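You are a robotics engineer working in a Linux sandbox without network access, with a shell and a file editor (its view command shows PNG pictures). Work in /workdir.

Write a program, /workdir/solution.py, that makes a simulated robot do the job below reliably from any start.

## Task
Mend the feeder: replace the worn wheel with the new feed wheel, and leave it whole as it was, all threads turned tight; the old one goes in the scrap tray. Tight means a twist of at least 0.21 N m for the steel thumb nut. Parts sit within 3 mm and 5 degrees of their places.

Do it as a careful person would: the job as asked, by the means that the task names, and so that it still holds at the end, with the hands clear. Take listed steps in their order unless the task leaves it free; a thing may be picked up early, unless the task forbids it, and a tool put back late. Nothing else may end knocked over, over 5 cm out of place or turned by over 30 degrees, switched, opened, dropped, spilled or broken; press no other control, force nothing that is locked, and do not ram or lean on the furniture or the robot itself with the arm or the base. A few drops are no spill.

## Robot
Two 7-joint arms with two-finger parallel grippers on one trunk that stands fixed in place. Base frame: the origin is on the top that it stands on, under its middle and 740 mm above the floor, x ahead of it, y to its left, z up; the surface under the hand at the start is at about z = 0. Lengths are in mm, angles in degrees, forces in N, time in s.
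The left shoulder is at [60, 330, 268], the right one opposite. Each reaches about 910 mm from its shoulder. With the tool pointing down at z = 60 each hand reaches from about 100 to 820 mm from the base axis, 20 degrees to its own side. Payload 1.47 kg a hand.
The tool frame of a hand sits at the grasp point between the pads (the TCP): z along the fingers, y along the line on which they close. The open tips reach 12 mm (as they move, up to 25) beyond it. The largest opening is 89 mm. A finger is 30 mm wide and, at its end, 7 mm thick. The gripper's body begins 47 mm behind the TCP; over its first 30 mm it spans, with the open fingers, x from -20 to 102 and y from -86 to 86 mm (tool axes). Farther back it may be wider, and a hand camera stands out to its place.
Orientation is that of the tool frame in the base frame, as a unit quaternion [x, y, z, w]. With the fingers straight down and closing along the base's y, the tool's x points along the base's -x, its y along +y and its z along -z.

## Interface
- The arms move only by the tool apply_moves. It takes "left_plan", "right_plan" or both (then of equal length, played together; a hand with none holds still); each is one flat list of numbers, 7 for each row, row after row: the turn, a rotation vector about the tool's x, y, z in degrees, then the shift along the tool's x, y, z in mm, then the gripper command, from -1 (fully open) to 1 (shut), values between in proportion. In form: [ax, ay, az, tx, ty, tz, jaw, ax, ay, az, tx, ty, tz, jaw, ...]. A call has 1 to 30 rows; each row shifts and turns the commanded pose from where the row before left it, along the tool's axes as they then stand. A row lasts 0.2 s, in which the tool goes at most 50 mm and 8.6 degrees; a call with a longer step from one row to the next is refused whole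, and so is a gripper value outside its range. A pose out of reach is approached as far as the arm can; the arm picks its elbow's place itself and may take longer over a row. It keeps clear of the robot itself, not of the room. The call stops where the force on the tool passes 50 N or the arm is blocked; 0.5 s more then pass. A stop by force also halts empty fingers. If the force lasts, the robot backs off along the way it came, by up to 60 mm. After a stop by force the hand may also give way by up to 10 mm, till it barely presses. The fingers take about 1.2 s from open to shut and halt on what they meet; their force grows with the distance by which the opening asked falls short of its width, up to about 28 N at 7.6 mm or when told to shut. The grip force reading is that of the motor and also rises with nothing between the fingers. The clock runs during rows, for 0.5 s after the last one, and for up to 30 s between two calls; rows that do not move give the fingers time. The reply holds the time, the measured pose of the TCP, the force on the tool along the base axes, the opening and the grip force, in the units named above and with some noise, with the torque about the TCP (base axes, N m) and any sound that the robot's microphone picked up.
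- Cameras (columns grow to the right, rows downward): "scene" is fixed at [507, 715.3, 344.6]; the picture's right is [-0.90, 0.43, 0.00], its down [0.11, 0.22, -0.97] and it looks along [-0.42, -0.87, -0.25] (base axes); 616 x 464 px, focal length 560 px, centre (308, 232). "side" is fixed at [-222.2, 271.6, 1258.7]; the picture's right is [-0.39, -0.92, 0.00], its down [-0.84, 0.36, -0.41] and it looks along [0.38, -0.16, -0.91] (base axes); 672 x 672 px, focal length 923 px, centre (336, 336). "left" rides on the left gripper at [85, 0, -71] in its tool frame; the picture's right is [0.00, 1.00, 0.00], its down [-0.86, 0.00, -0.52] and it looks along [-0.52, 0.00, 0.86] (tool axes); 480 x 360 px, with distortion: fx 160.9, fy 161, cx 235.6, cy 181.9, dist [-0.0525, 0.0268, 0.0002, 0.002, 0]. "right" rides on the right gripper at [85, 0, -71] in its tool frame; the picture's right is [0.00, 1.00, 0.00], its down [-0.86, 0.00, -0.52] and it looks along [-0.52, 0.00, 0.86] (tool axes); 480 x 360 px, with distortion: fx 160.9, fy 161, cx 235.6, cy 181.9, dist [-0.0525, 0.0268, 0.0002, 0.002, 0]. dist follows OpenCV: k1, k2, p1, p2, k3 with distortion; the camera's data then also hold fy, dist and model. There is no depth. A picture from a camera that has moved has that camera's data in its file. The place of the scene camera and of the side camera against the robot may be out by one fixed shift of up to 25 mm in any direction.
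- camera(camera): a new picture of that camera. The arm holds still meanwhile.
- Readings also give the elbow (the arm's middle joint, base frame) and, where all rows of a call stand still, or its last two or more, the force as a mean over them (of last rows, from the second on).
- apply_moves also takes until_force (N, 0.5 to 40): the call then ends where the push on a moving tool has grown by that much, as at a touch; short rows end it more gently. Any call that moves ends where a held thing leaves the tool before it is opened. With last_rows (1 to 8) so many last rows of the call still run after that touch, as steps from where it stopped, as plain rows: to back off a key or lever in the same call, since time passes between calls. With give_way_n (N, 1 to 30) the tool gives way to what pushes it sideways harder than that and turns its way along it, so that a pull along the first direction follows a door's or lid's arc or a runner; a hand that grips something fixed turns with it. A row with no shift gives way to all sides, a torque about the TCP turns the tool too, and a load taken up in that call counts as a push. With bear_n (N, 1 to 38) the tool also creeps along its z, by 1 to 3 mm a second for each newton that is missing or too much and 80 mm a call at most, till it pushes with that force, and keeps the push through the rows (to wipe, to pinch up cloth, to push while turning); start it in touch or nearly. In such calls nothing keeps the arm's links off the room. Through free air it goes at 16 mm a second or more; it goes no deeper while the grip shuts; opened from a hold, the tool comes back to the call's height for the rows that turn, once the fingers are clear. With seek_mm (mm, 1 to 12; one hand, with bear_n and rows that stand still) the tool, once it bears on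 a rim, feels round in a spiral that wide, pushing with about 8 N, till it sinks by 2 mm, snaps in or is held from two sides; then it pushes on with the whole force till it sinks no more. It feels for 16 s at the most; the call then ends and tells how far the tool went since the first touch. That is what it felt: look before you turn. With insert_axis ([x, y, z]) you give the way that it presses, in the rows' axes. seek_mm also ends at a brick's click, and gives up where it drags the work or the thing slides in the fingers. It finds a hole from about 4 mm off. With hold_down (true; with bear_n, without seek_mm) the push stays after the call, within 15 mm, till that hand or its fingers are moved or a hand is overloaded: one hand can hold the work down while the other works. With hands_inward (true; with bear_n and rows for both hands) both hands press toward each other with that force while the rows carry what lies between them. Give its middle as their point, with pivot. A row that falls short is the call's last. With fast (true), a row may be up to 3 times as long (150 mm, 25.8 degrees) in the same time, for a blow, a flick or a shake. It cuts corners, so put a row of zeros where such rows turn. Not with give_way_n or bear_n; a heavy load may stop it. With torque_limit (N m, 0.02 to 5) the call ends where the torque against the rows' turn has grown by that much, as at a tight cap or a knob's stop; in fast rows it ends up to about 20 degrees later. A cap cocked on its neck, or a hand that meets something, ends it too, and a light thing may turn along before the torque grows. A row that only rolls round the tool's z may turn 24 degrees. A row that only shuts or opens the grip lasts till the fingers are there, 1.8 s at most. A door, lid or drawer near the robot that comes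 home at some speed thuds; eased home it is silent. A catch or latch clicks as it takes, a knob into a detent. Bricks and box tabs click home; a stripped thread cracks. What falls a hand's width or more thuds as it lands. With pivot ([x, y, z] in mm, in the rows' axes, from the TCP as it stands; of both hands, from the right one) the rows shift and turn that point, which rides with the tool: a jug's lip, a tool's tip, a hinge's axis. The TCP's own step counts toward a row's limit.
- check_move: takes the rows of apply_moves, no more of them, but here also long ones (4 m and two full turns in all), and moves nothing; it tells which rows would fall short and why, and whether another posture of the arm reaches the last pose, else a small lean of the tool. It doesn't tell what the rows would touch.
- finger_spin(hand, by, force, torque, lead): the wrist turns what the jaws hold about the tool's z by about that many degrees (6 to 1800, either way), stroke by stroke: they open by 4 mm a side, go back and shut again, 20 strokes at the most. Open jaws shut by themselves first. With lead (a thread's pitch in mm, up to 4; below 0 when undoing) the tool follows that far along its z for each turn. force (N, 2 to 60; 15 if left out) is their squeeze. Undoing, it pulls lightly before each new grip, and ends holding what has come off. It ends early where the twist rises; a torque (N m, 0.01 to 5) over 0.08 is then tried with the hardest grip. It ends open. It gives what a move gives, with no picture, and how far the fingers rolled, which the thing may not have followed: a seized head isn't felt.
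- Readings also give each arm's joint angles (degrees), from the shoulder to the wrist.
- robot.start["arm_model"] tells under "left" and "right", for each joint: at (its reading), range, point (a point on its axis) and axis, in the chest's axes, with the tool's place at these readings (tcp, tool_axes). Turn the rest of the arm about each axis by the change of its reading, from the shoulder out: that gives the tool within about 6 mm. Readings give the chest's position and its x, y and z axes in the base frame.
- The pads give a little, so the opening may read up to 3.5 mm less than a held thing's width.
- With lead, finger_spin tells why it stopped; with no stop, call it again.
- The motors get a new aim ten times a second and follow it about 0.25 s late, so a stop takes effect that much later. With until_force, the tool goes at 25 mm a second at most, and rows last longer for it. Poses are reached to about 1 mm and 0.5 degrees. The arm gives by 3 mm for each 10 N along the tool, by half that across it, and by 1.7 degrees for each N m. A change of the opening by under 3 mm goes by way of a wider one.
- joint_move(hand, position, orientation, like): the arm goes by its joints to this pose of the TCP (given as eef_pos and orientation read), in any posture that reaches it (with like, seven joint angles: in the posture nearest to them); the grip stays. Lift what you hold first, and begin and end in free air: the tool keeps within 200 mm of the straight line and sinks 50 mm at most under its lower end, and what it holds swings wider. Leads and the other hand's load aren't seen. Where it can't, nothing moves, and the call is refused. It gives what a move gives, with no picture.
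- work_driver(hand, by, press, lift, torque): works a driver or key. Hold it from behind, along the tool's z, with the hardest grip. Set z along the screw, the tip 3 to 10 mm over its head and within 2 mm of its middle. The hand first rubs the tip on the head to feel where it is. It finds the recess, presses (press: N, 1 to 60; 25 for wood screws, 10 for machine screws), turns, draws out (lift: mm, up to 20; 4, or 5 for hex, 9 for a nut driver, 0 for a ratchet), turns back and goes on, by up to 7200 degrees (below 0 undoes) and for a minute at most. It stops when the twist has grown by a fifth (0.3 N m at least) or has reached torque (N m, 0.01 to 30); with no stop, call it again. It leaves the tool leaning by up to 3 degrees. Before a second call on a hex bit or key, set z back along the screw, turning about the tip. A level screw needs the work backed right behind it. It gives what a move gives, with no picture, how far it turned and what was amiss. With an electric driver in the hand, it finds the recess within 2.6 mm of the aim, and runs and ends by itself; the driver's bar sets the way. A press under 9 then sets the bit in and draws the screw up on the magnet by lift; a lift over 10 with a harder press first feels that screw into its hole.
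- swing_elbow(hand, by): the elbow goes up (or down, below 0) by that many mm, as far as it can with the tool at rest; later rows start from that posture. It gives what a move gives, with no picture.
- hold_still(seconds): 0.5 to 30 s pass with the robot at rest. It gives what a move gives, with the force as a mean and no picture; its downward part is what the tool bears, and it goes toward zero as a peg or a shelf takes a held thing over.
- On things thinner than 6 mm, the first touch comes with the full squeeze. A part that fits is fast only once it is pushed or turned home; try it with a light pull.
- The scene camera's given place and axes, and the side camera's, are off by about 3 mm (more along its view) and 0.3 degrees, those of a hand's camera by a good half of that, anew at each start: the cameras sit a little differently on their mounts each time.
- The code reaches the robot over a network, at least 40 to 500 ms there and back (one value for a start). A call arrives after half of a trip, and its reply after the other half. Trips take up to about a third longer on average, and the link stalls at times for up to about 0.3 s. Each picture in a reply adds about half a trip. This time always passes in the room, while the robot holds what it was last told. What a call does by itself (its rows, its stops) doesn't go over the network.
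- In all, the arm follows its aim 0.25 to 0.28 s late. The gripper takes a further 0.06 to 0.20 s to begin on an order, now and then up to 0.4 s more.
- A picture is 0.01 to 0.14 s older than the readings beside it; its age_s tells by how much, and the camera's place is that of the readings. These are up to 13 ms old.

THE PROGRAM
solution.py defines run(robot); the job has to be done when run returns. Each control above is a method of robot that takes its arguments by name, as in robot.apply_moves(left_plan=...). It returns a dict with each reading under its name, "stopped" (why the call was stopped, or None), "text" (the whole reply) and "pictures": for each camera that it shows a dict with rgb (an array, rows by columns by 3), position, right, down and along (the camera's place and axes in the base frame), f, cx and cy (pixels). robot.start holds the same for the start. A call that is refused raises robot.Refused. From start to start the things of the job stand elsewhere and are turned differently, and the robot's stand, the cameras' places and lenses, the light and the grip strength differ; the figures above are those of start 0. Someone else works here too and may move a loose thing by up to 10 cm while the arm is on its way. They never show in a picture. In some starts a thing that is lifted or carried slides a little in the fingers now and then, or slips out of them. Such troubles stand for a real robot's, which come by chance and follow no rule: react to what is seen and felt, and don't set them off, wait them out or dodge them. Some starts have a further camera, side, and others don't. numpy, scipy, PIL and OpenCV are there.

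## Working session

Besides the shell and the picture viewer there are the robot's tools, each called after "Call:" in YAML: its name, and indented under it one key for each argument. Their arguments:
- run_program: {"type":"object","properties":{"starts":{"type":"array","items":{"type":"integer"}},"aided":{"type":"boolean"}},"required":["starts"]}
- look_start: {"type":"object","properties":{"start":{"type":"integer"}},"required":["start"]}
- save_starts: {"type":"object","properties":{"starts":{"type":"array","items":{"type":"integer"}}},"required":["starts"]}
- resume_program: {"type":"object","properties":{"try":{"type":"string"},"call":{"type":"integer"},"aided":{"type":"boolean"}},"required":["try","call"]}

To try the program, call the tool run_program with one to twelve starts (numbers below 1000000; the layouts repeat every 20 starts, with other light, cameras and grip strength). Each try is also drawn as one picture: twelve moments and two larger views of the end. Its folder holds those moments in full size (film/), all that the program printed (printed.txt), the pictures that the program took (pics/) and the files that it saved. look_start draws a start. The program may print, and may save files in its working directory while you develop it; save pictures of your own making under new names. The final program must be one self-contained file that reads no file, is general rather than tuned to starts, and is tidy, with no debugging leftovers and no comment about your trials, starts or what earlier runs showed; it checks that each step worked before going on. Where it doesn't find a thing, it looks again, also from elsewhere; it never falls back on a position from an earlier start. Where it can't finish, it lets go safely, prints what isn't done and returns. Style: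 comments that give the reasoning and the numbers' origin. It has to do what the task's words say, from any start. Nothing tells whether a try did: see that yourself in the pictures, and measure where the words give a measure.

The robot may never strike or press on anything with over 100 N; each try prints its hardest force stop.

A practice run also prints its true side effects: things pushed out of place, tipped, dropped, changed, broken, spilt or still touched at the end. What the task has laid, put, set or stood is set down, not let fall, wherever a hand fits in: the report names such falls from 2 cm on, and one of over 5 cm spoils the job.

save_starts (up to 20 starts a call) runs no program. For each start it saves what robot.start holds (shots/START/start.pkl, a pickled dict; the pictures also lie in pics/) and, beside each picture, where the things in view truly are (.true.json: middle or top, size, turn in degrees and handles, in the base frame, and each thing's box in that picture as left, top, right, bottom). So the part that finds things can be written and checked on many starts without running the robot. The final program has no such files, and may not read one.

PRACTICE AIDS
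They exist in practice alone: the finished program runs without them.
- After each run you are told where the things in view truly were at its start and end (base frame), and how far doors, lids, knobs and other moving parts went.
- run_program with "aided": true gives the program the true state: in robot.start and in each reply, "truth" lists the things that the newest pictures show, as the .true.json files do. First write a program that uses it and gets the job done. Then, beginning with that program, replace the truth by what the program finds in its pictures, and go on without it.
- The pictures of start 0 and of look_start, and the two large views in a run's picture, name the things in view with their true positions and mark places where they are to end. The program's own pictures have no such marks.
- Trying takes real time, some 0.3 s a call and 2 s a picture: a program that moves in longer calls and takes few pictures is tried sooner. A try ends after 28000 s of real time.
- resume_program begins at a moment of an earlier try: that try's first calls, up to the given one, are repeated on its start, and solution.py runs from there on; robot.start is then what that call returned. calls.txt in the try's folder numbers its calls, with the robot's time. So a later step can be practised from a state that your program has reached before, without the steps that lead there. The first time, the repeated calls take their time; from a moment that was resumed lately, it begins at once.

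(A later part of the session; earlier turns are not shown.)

View /workdir/v/a.png

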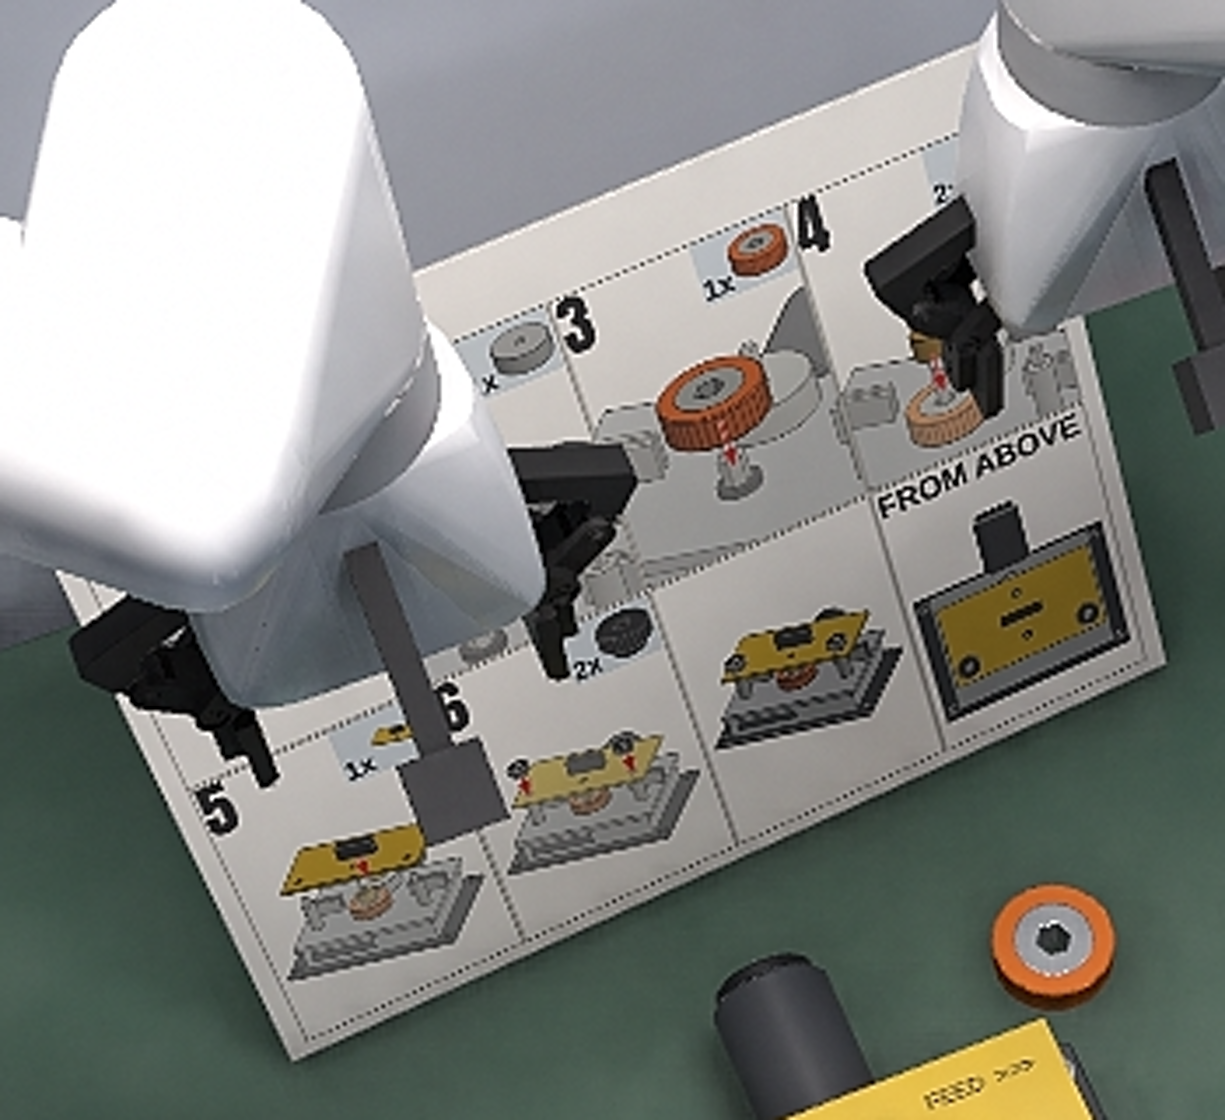

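View /workdir/v/b.png

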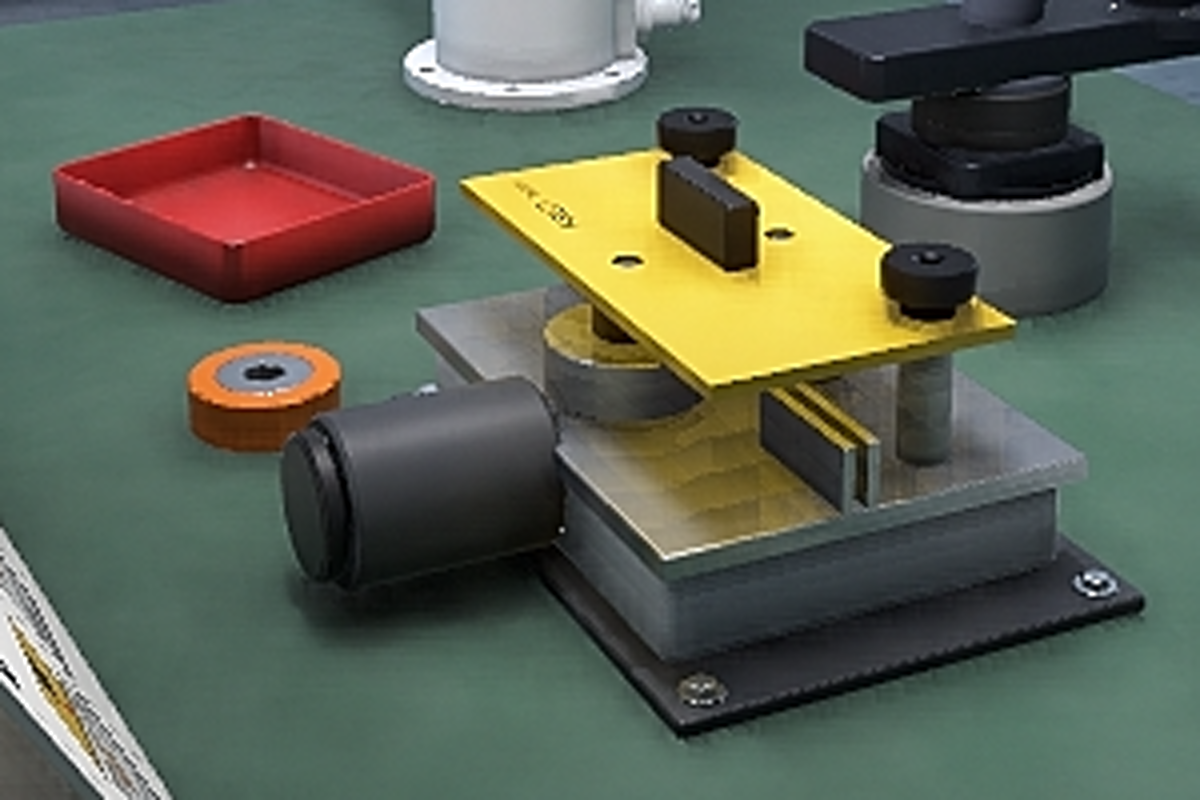

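```bash
cd /workdir; python3 -c "
import cv2,numpy as np
for k in range(4):
    ims=[cv2.imread(f'shots/{s}/pics/000_side.png') for s in range(k*6,min(20,k*6+6))]
    while len(ims)<6: ims.append(np.zeros_like(ims[0]))
    cv2.imwrite(f'v/m{k}.png',np.vstack([np.hstack(ims[:3]),np.hstack(ims[3:])]))
"
```

```text
(no output)
```

View /workdir/v/m0.png

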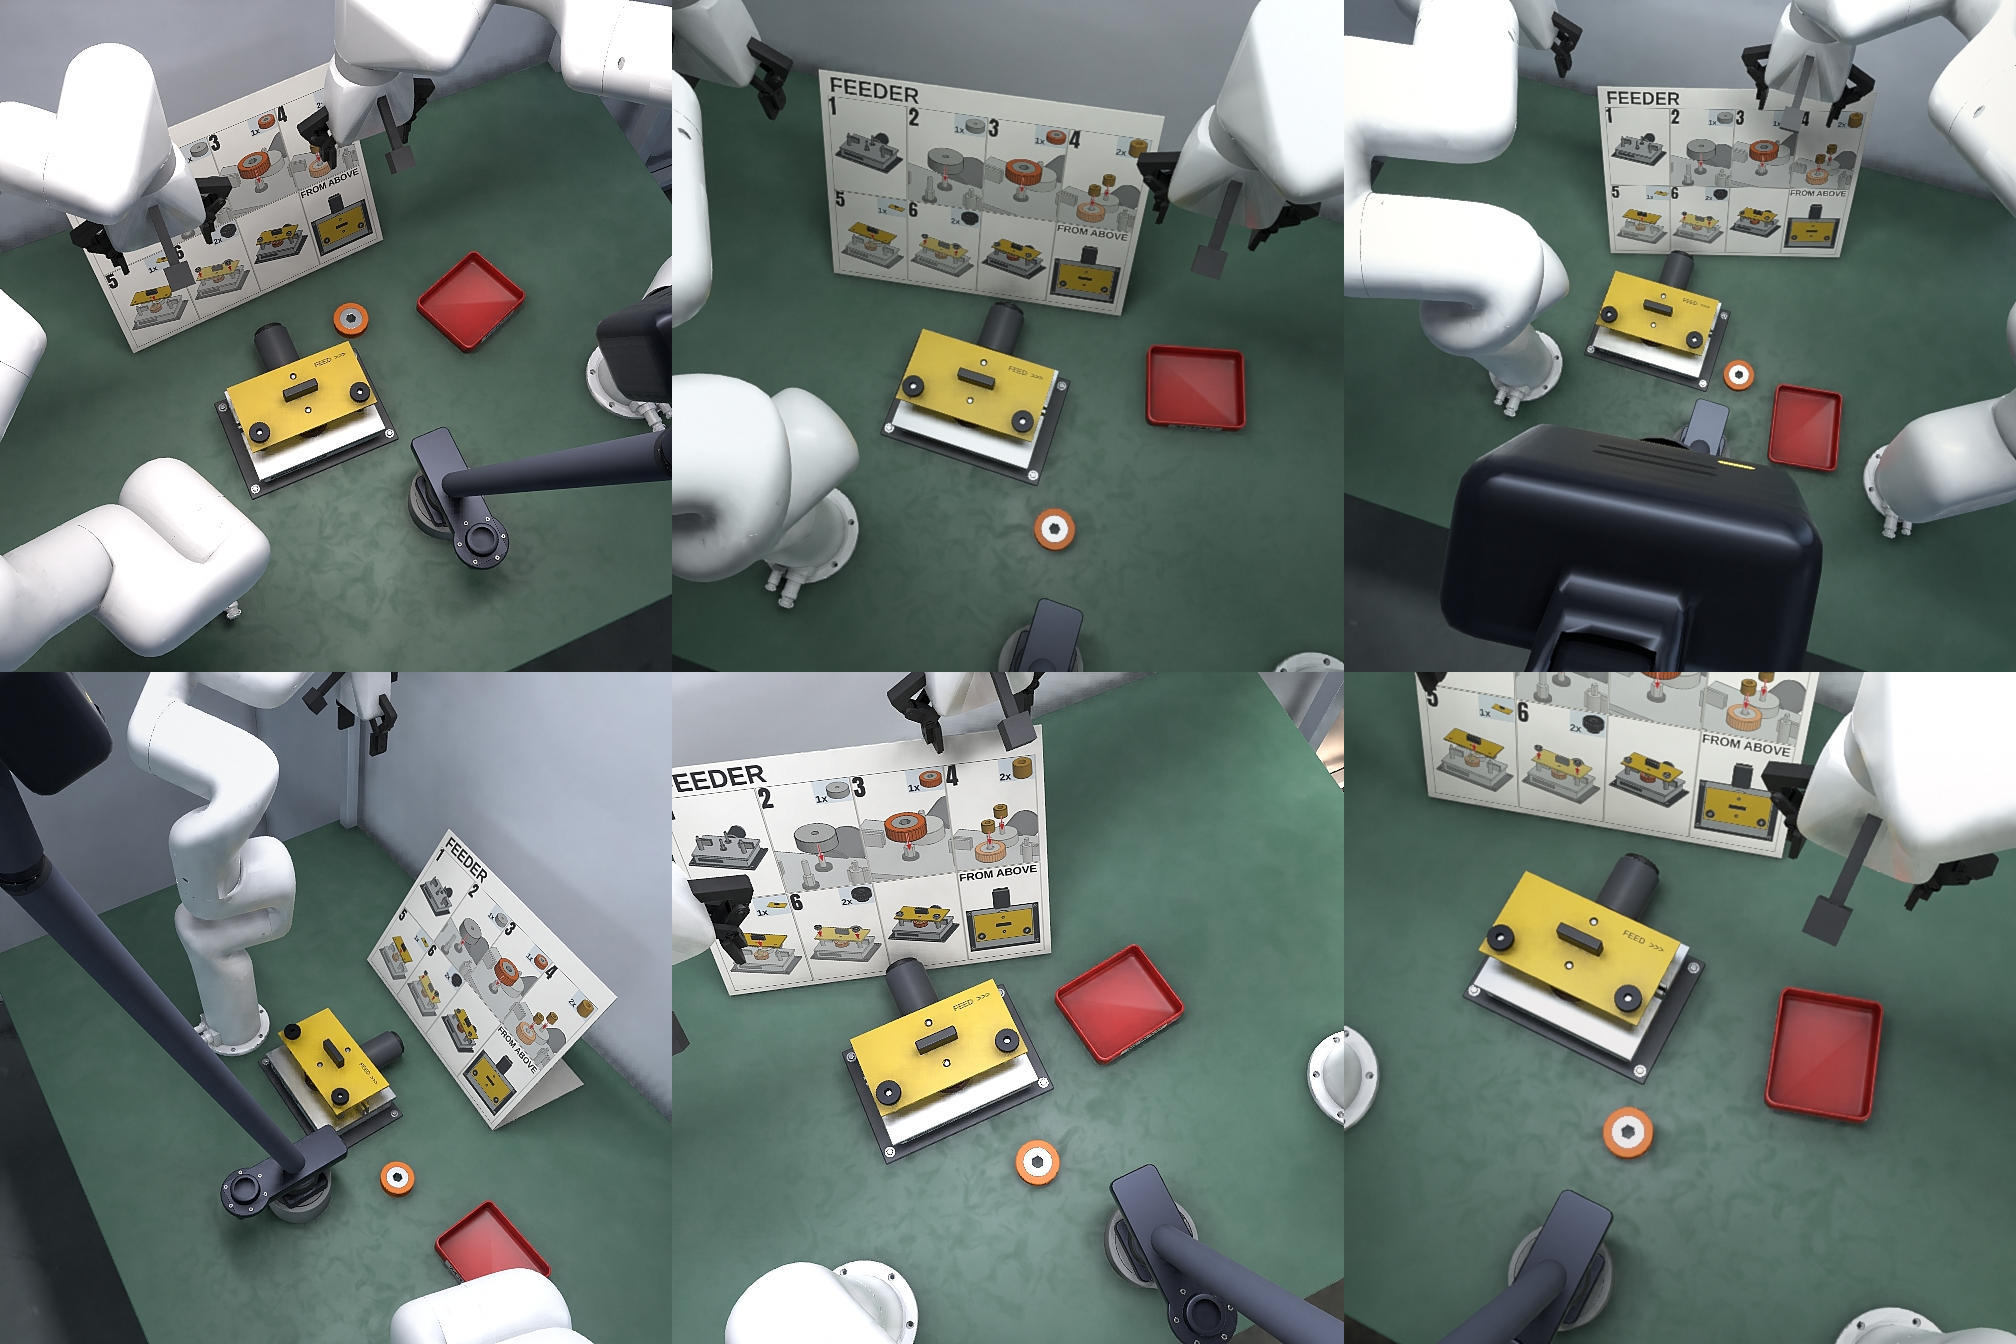

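View /workdir/v/m1.png

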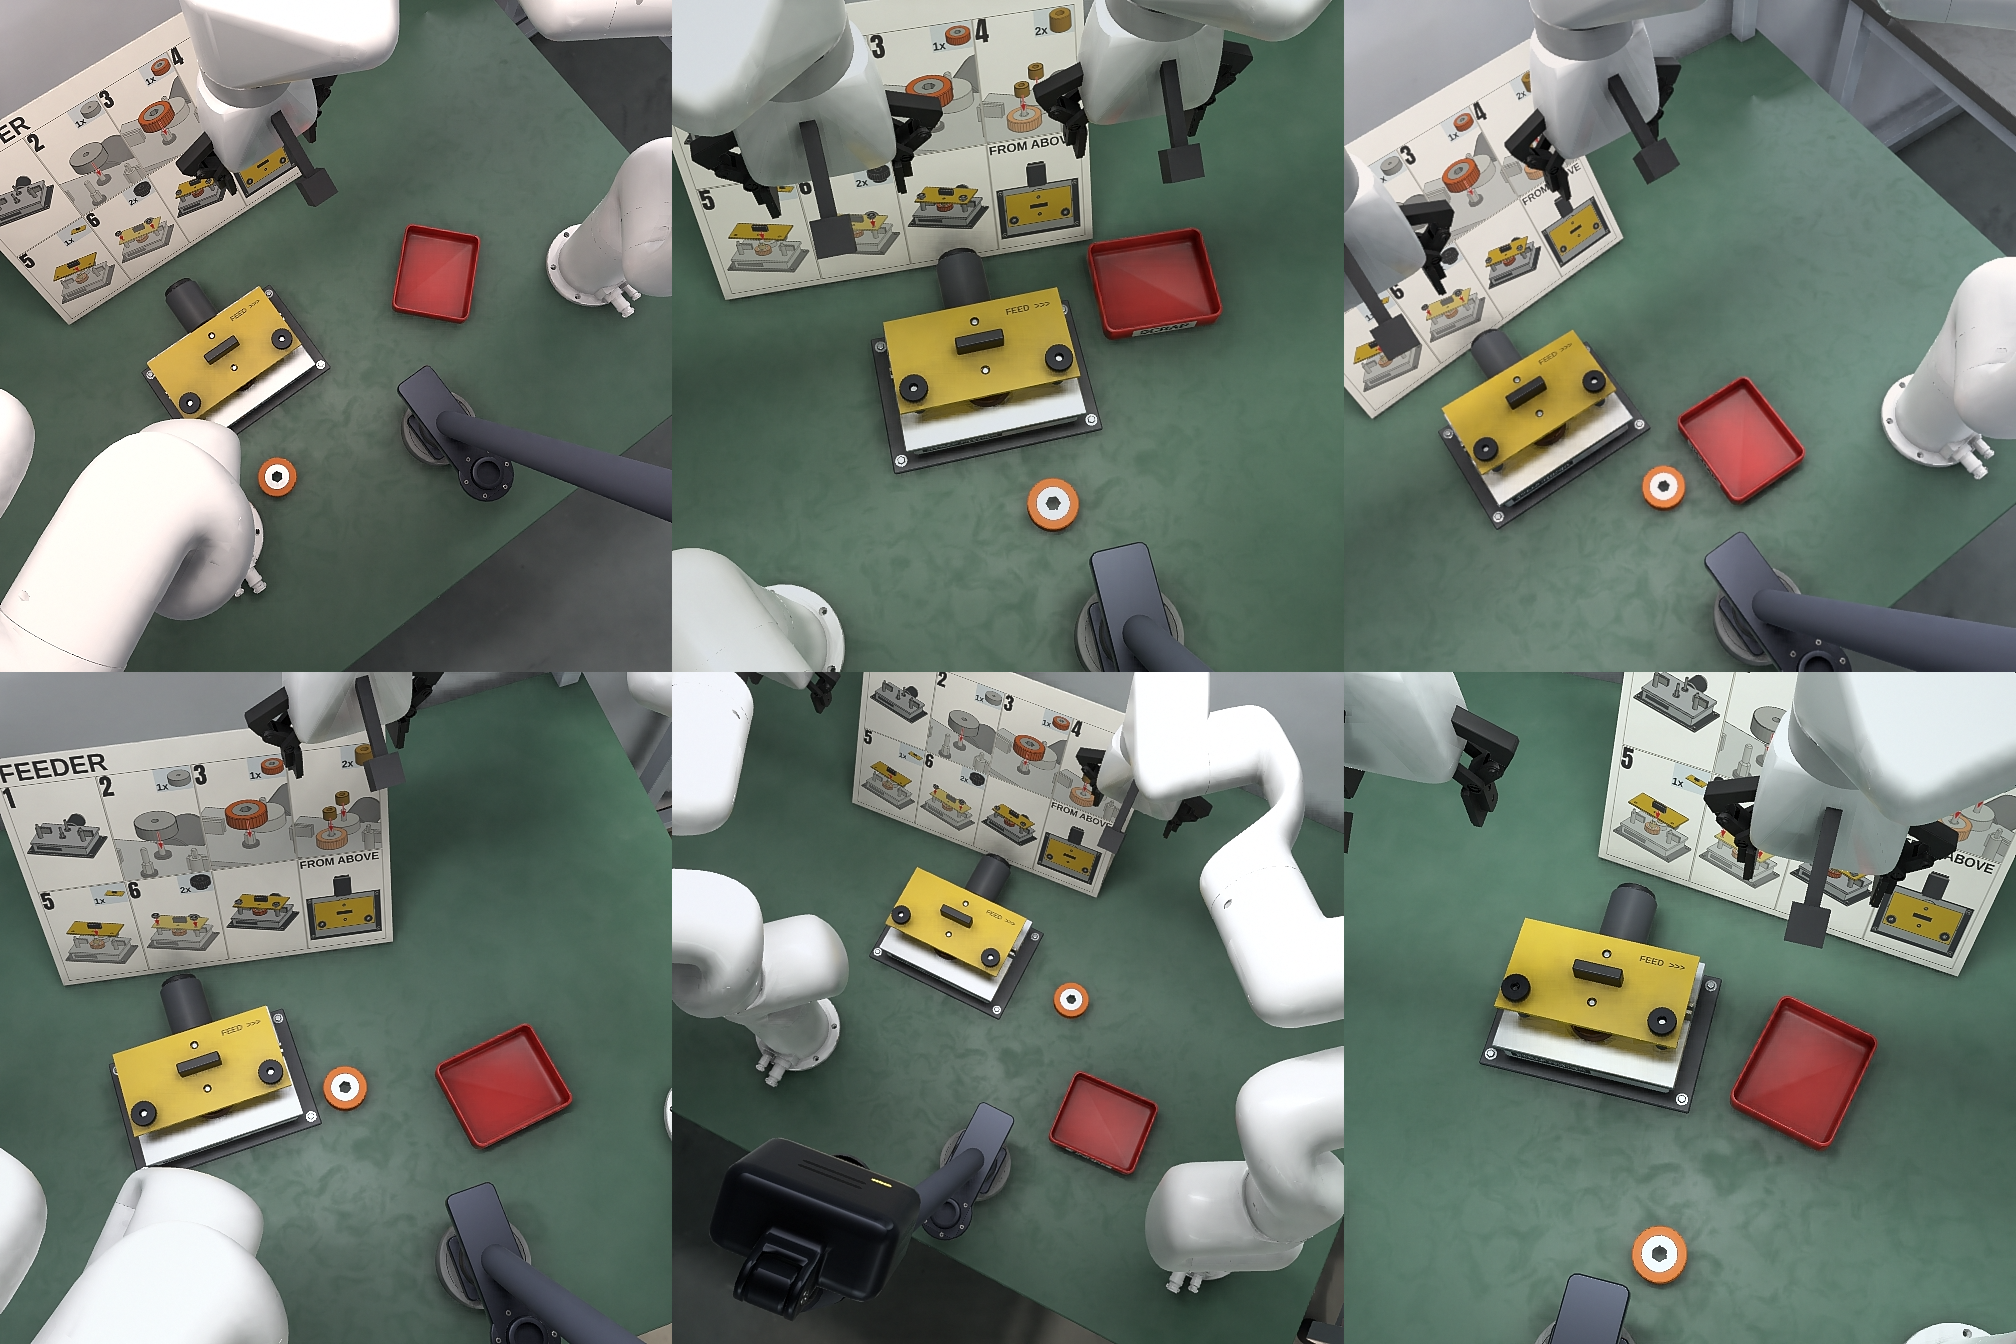

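View /workdir/v/m2.png

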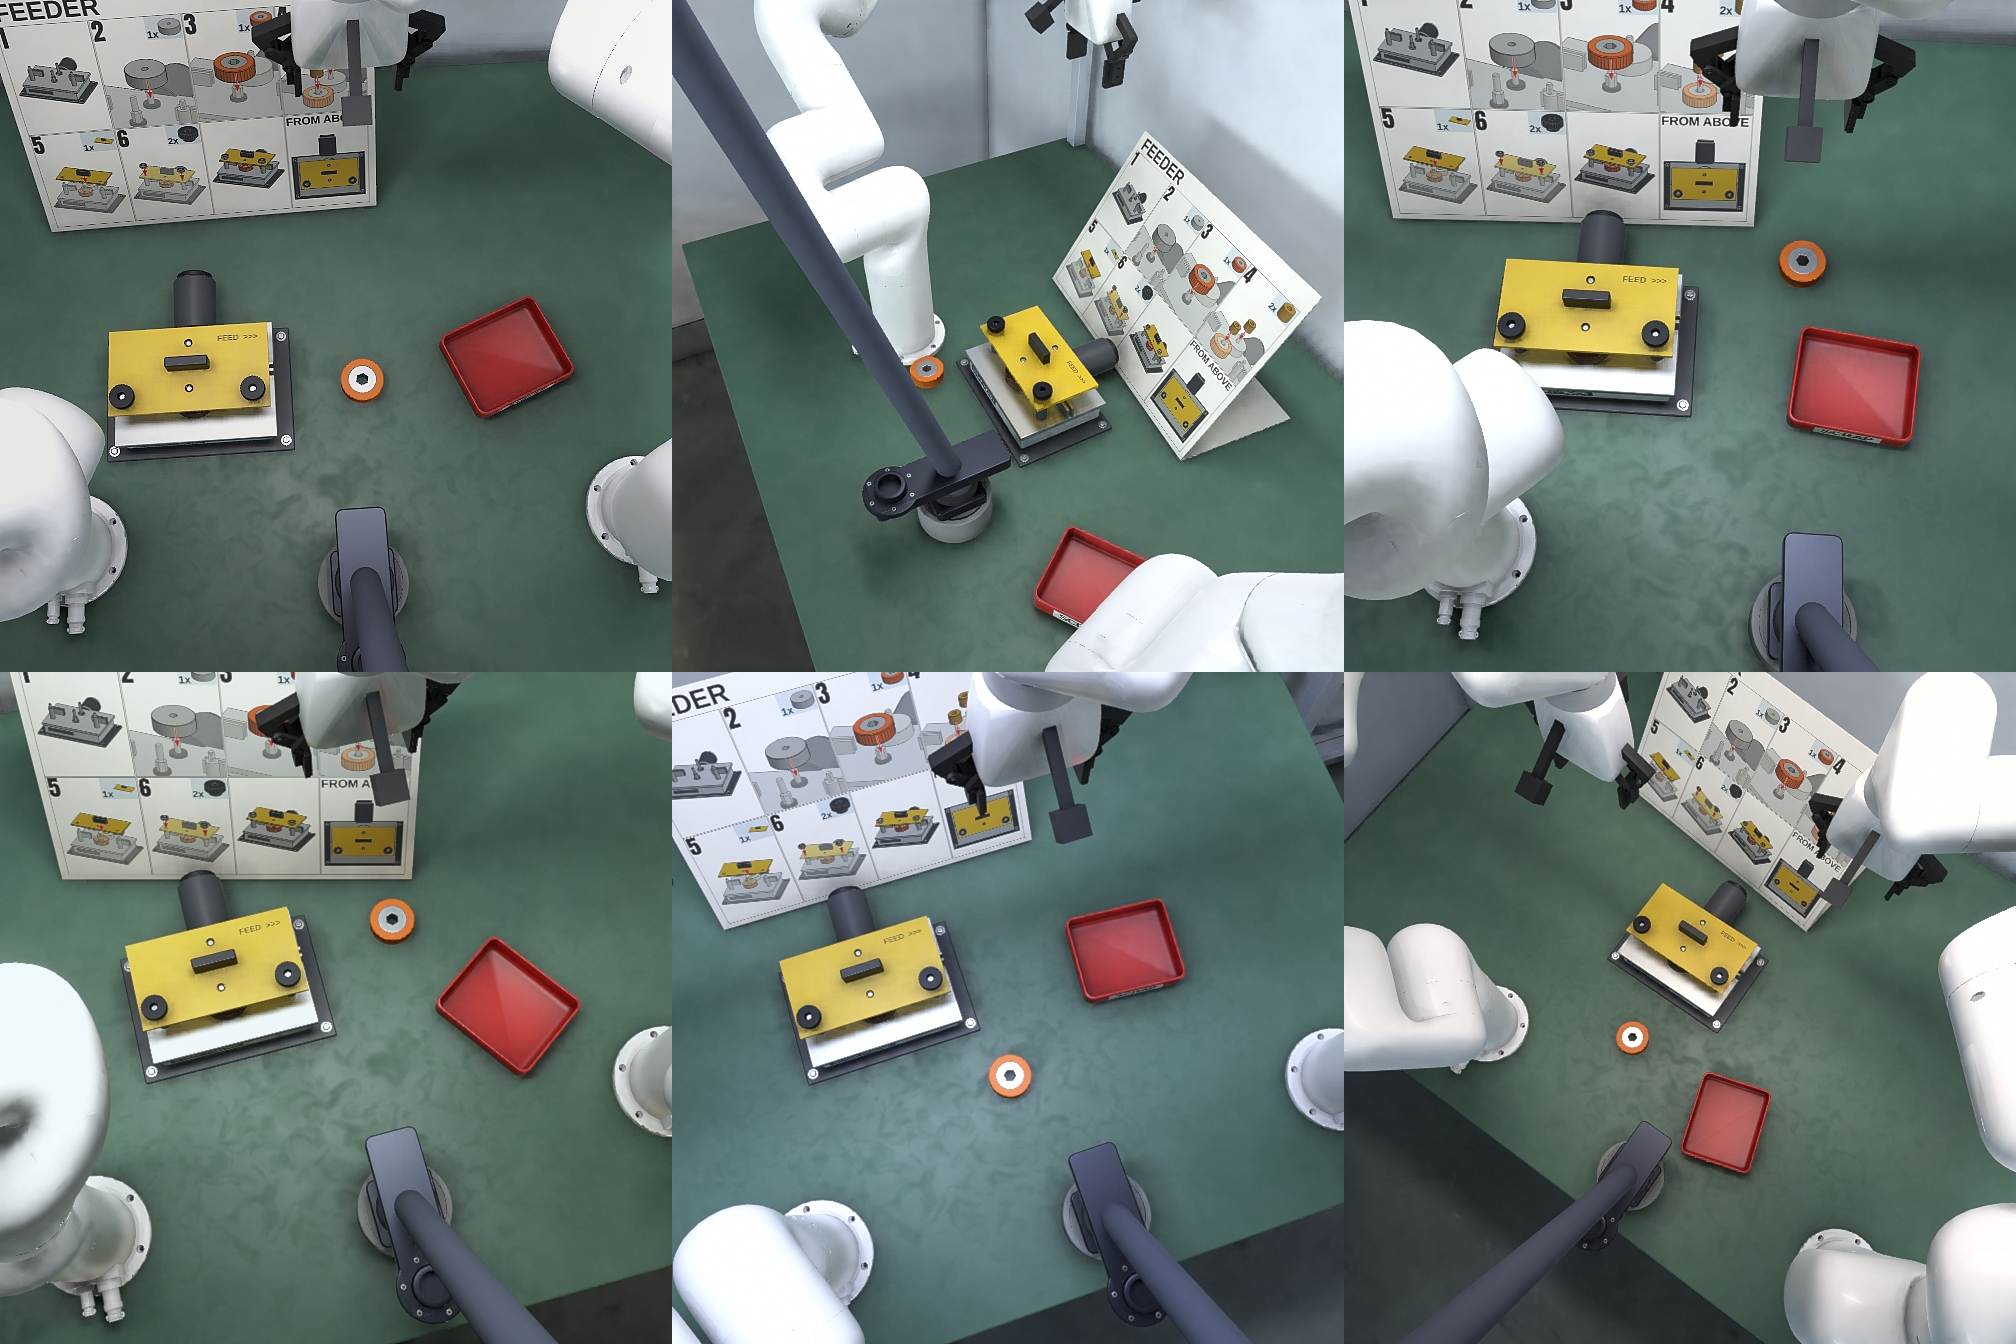

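```bash
cd /workdir; cat > lib0.py <<'E'
import numpy as np, cv2, pickle, time
from scipy.spatial.transform import Rotation as Rot
np.set_printoptions(precision=2, suppress=True, linewidth=160)
def down(yaw):
    return Rot.from_euler('z', yaw, degrees=True).as_matrix() @ np.diag([-1., 1., -1.])
class H:
    def __init__(s, robot, name):
        s.r=robot; s.n=name; s.jaw=-1.; s.last=robot.start
    @property
    def p(s): return np.array(s.last[s.n+'_eef_pos'],float)
    @property
    def R(s): return Rot.from_quat(s.last[s.n+'_orientation']).as_matrix()
    @property
    def yaw(s):
        R=s.R; return np.degrees(np.arctan2(-R[0,1],R[1,1]))
    def rows(s,p,R,step=40,ang=8,jaw=None,p0=None,R0=None):
        p0=s.p if p0 is None else p0; R0=s.R if R0 is None else R0
        rv=Rot.from_matrix(R0.T@R).as_rotvec(degrees=True)
        n=max(1,int(np.ceil(max(np.linalg.norm(p-p0)/step,np.linalg.norm(rv)/ang))))
        out=[];Rc=R0
        for i in range(n):
            out.append(list(rv/n)+list(Rc.T@(p-p0)/n)+[s.jaw if jaw is None else jaw])
            Rc=Rc@Rot.from_rotvec(rv/n,degrees=True).as_matrix()
        return out
    def do(s,rows,**kw):
        for i in range(0,len(rows),30):
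            s.last=s.r.apply_moves(**{s.n+'_plan':[float(v) for r in rows[i:i+30] for v in r]},**kw)
            if s.last['stopped']: break
        return s.last
    def go(s,p,yaw,step=40,jaw=None,**kw):
        if jaw is not None: s.jaw=jaw
        p=np.array(p,float)
        R=down(yaw) if np.isscalar(yaw) else yaw
        s.do(s.rows(p,R,step),**kw); s.show('go %s %s'%(p,yaw if np.isscalar(yaw) else ''))
        return s.last
    def grip(s,jaw):
        s.jaw=jaw; s.do([[0]*6+[jaw]]); s.show('grip %.2f'%jaw)
    def show(s,t):
        l=s.last;n=s.n
        tilt=s.R[:2,2]*57.3
        print(f"[{l['time_s']:.1f}] {t} -> p{s.p} yaw {s.yaw:.1f} tilt{tilt} F{l[n+'_wrist_force']} T{l[n+'_wrist_torque']} w{l[n+'_gripper_width']} g{l[n+'_grasp_force']} J{l[n+'_joint angles']} stop={l['stopped']}")
    def pic(s,name,cam=None):
        r=s.r.camera(camera=cam or s.n)
        pickle.dump(r,open(name+'.pkl','wb'))
        return r
def jaw_for(w): return float(np.clip(1-2*w/89.,-1,1))
def things(r):
    return [t for t in r.get('truth',[])]
E
cat > e1.py <<'E'
def run(robot):
    L=H(robot,'left');R=H(robot,'right')
    print(robot.start.keys()); print(robot.start.get('truth'))
    r=L.go([313,200,330],0)
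    print(r.keys(), r['text'], r.get('pictures',{}).keys())
    r=L.pic('p0'); print(r.keys(), r['text'])
    for h in (L,R):
      for p in ([162,202,100],[162,58,100],[170,130,60],[112,202,100],[112,58,100],[120,130,60],[58,237,12],[77,218,12],[262,302,100],[258,-168,20],[178,-239,20],[401,-95,20]):
        for yaw in (0,90,-90,179):
            p0=h.p; 
            rv=Rot.from_matrix(h.R.T@down(yaw)).as_rotvec(degrees=True)
            up=np.array([p[0],p[1],300.])
            rows=[list(rv)+list(h.R.T@(up-p0))+[-1],[0,0,0,0,0,300-p[2],-1]]
            c=robot.check_move(**{h.n+'_plan':[float(v) for r in rows for v in r]})
            print(h.n,p,yaw,c['text'])
    print(c)
    R.go([389,-250,330],0)
    L.go([250,130,330],0)
    L.go([250,130,200],0); L.pic('p1')
    L.go([193,130,140],0); L.pic('p2')
    L.go([162,202,140],0); L.pic('p3')
    L.go([162,58,140],0); L.pic('p4')
    L.pic('p5','scene');L.pic('p6','side')
E
cat lib0.py e1.py > solution.py
```

```text
(no output)
```

Call:
run_program:
  starts: [0]
  aided: true

```text
start 0: the program ran to its end; ended at 26 s after 110 calls; force stops 0; side effects: none; picture: runs/002_start0/film.png
truly, at the start (base frame, mm): feeder cover middle [193.0, 130.0, 98.0], turned -90.0 degrees; feed wheel middle [303.0, 8.0, 9.0], turned -126.0 degrees; pinch roller middle [223.0, 130.0, 57.0], turned -90.0 degrees; brass collar middle [223.0, 130.0, 75.0], turned -90.0 degrees; steel thumb nut middle [162.0, 202.0, 97.0], turned -90.0 degrees; steel thumb nut middle [162.0, 58.0, 97.0], turned -90.0 degrees; worn wheel middle [170.0, 130.0, 57.0], turned -90.0 degrees; scrap tray top [258.0, -168.0, 4.0], turned -69.0 degrees; leaflet middle [493.0, 121.0, 133.0], turned -86.0 degrees; scrap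 tray middle [258.0, -168.0, 14.0], turned -69.0 degrees
truly, at the end (base frame, mm): feeder cover middle [193.0, 130.0, 98.0], turned -90.0 degrees; feed wheel middle [303.0, 8.0, 9.0], turned -126.0 degrees; pinch roller middle [223.0, 130.0, 57.0], turned -90.0 degrees; brass collar middle [223.0, 130.0, 75.0], turned -90.0 degrees; steel thumb nut middle [162.0, 202.0, 97.0], turned -90.0 degrees; steel thumb nut middle [162.0, 58.0, 97.0], turned -90.0 degrees; worn wheel middle [170.0, 130.0, 57.0], turned -90.0 degrees; scrap tray top [258.0, -168.0, 4.0], turned -69.0 degrees; scrap tray middle [258.0, -168.0, 14.0], turned -69.0 degrees; leaflet middle [493.0, 121.0, 133.0], turned -86.0 degrees
'truth': [{'name': 'feeder cover', 'centre': [193.0, 130.0, 98.0], 'size': [180.0, 98.0, 27.0], 'yaw': -90.0, 'tilt': 0, 'foot_top_z': [84.0, 111.0]}, {'name': 'feed wheel', 'centre': [303.0, 8.0, 9.0], 'size': [52.0, 52.0, 18.0], 'yaw': -126.0, 'tilt': 0, 'foot_top_z': [0.0, 18.0]}, {'name': 'pinch roller', 'centre': [223.0, 130.0, 57.0], 'size': [52.0, 52.0, 18.0], 'yaw': -90.0, 'tilt': 0, 'foot_top_z': [48.0, 66.0]}, {'name': 'brass collar', 'centre': [223.0, 130.0, 75.0], 'size': [22.0, 22.0, 17.0], 'yaw': -90.0, 'tilt': 0, 'foot_top_z': [66.0, 83.0]}, {'name': 'steel thumb nut', 'centre': [162.0, 202.0, 97.0], 'size': [28.0, 28.0, 16.0], 'yaw': -90.0, 'tilt': 0, 'foot_top_z': [89.0, 105.0]}, {'name': 'steel thumb nut', 'centre': [162.0, 58.0, 97.0], 'size': [28.0, 28.0, 16.0], 'yaw': -90.0, 'tilt': 0, 'foot_top_z': [89.0, 105.0]}, {'name': 'worn wheel', 'centre': [170.0, 130.0, 57.0], 'size': [52.0, 52.0, 18.0], 'yaw': -90.0, 'tilt': 0, 'foot_top_z': [48.0, 66.0]}, {'name': 'scrap tray', 'top': [258.0, -168.0, 4.0], 'size': [124.0, 104.0], 'yaw': -69.0}, {'name':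 'leaflet', 'centre': [493.0, 121.0, 133.0], 'size': [420.0, 193.0, 265.0], 'yaw': -86.0, 'tilt': 0, 'foot_top_z': [0.0, 265.0]}, {'name': 'scrap tray', 'centre': [258.0, -168.0, 14.0], 'size': [130.0, 110.0, 28.0], 'yaw': -69.0, 'tilt': 0, 'foot_top_z': [0.0, 28.0]}], 'pictures': {}}
[16.2] go [ 389. -250.  330.] 0 -> p[ 391.1 -250.6  329.7] yaw 0.1 tilt[0. 0.] F[0.2, -0.6, 0.2] T[0.0, 0.0, 0.0] w88.6 g0.1 J[28.0, -27.6, -11.3, 125.8, -5.3, 81.4, -161.3] stop=None
[17.6] go [250. 130. 330.] 0 -> p[249.5 129.5 329.4] yaw -0.0 tilt[0.   0.11] F[-1.0, -0.1, -0.2] T[-0.03, 0.02, 0.01] w89.0 g0.1 J[68.7, -41.7, -14.8, 134.2, -9.9, 86.6, -121.8] stop=None
[19.0] go [250. 130. 200.] 0 -> p[251.  131.6 199.2] yaw 0.1 tilt[-0.11 -0.  ] F[-0.2, 0.0, 0.3] T[0.01, -0.01, 0.01] w89.0 g0.1 J[66.7, -40.6, -18.5, 154.7, -13.1, 65.0, -121.9] stop=None
[20.5] go [193. 130. 140.] 0 -> p[192.9 130.  142.1] yaw -0.3 tilt[ 0.34 -0.23] F[-0.5, -0.9, 0.8] T[0.01, -0.01, 0.01] w89.0 g0.1 J[69.9, -44.9, -14.4, 167.6, -12.3, 56.6, -114.0] stop=None
[22.5] go [162. 202. 140.] 0 -> p[162.7 200.1 139.2] yaw 0.2 tilt[-0.    0.23] F[-0.2, -0.2, -0.3] T[0.0, 0.04, 0.03] w89.0 g0.1 J[63.6, -72.1, -13.5, 177.8, -13.4, 74.4, -116.7] stop=None
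[24.9] go [162.  58. 140.] 0 -> p[162.5  56.9 141.9] yaw -0.3 tilt[-0.23 -0.11] F[0.9, -0.3, 0.6] T[0.01, 0.04, -0.02] w89.0 g0.0 J[77.6, -29.3, -8.6, 159.0, -5.2, 50.1, -106.9] stop=None
```

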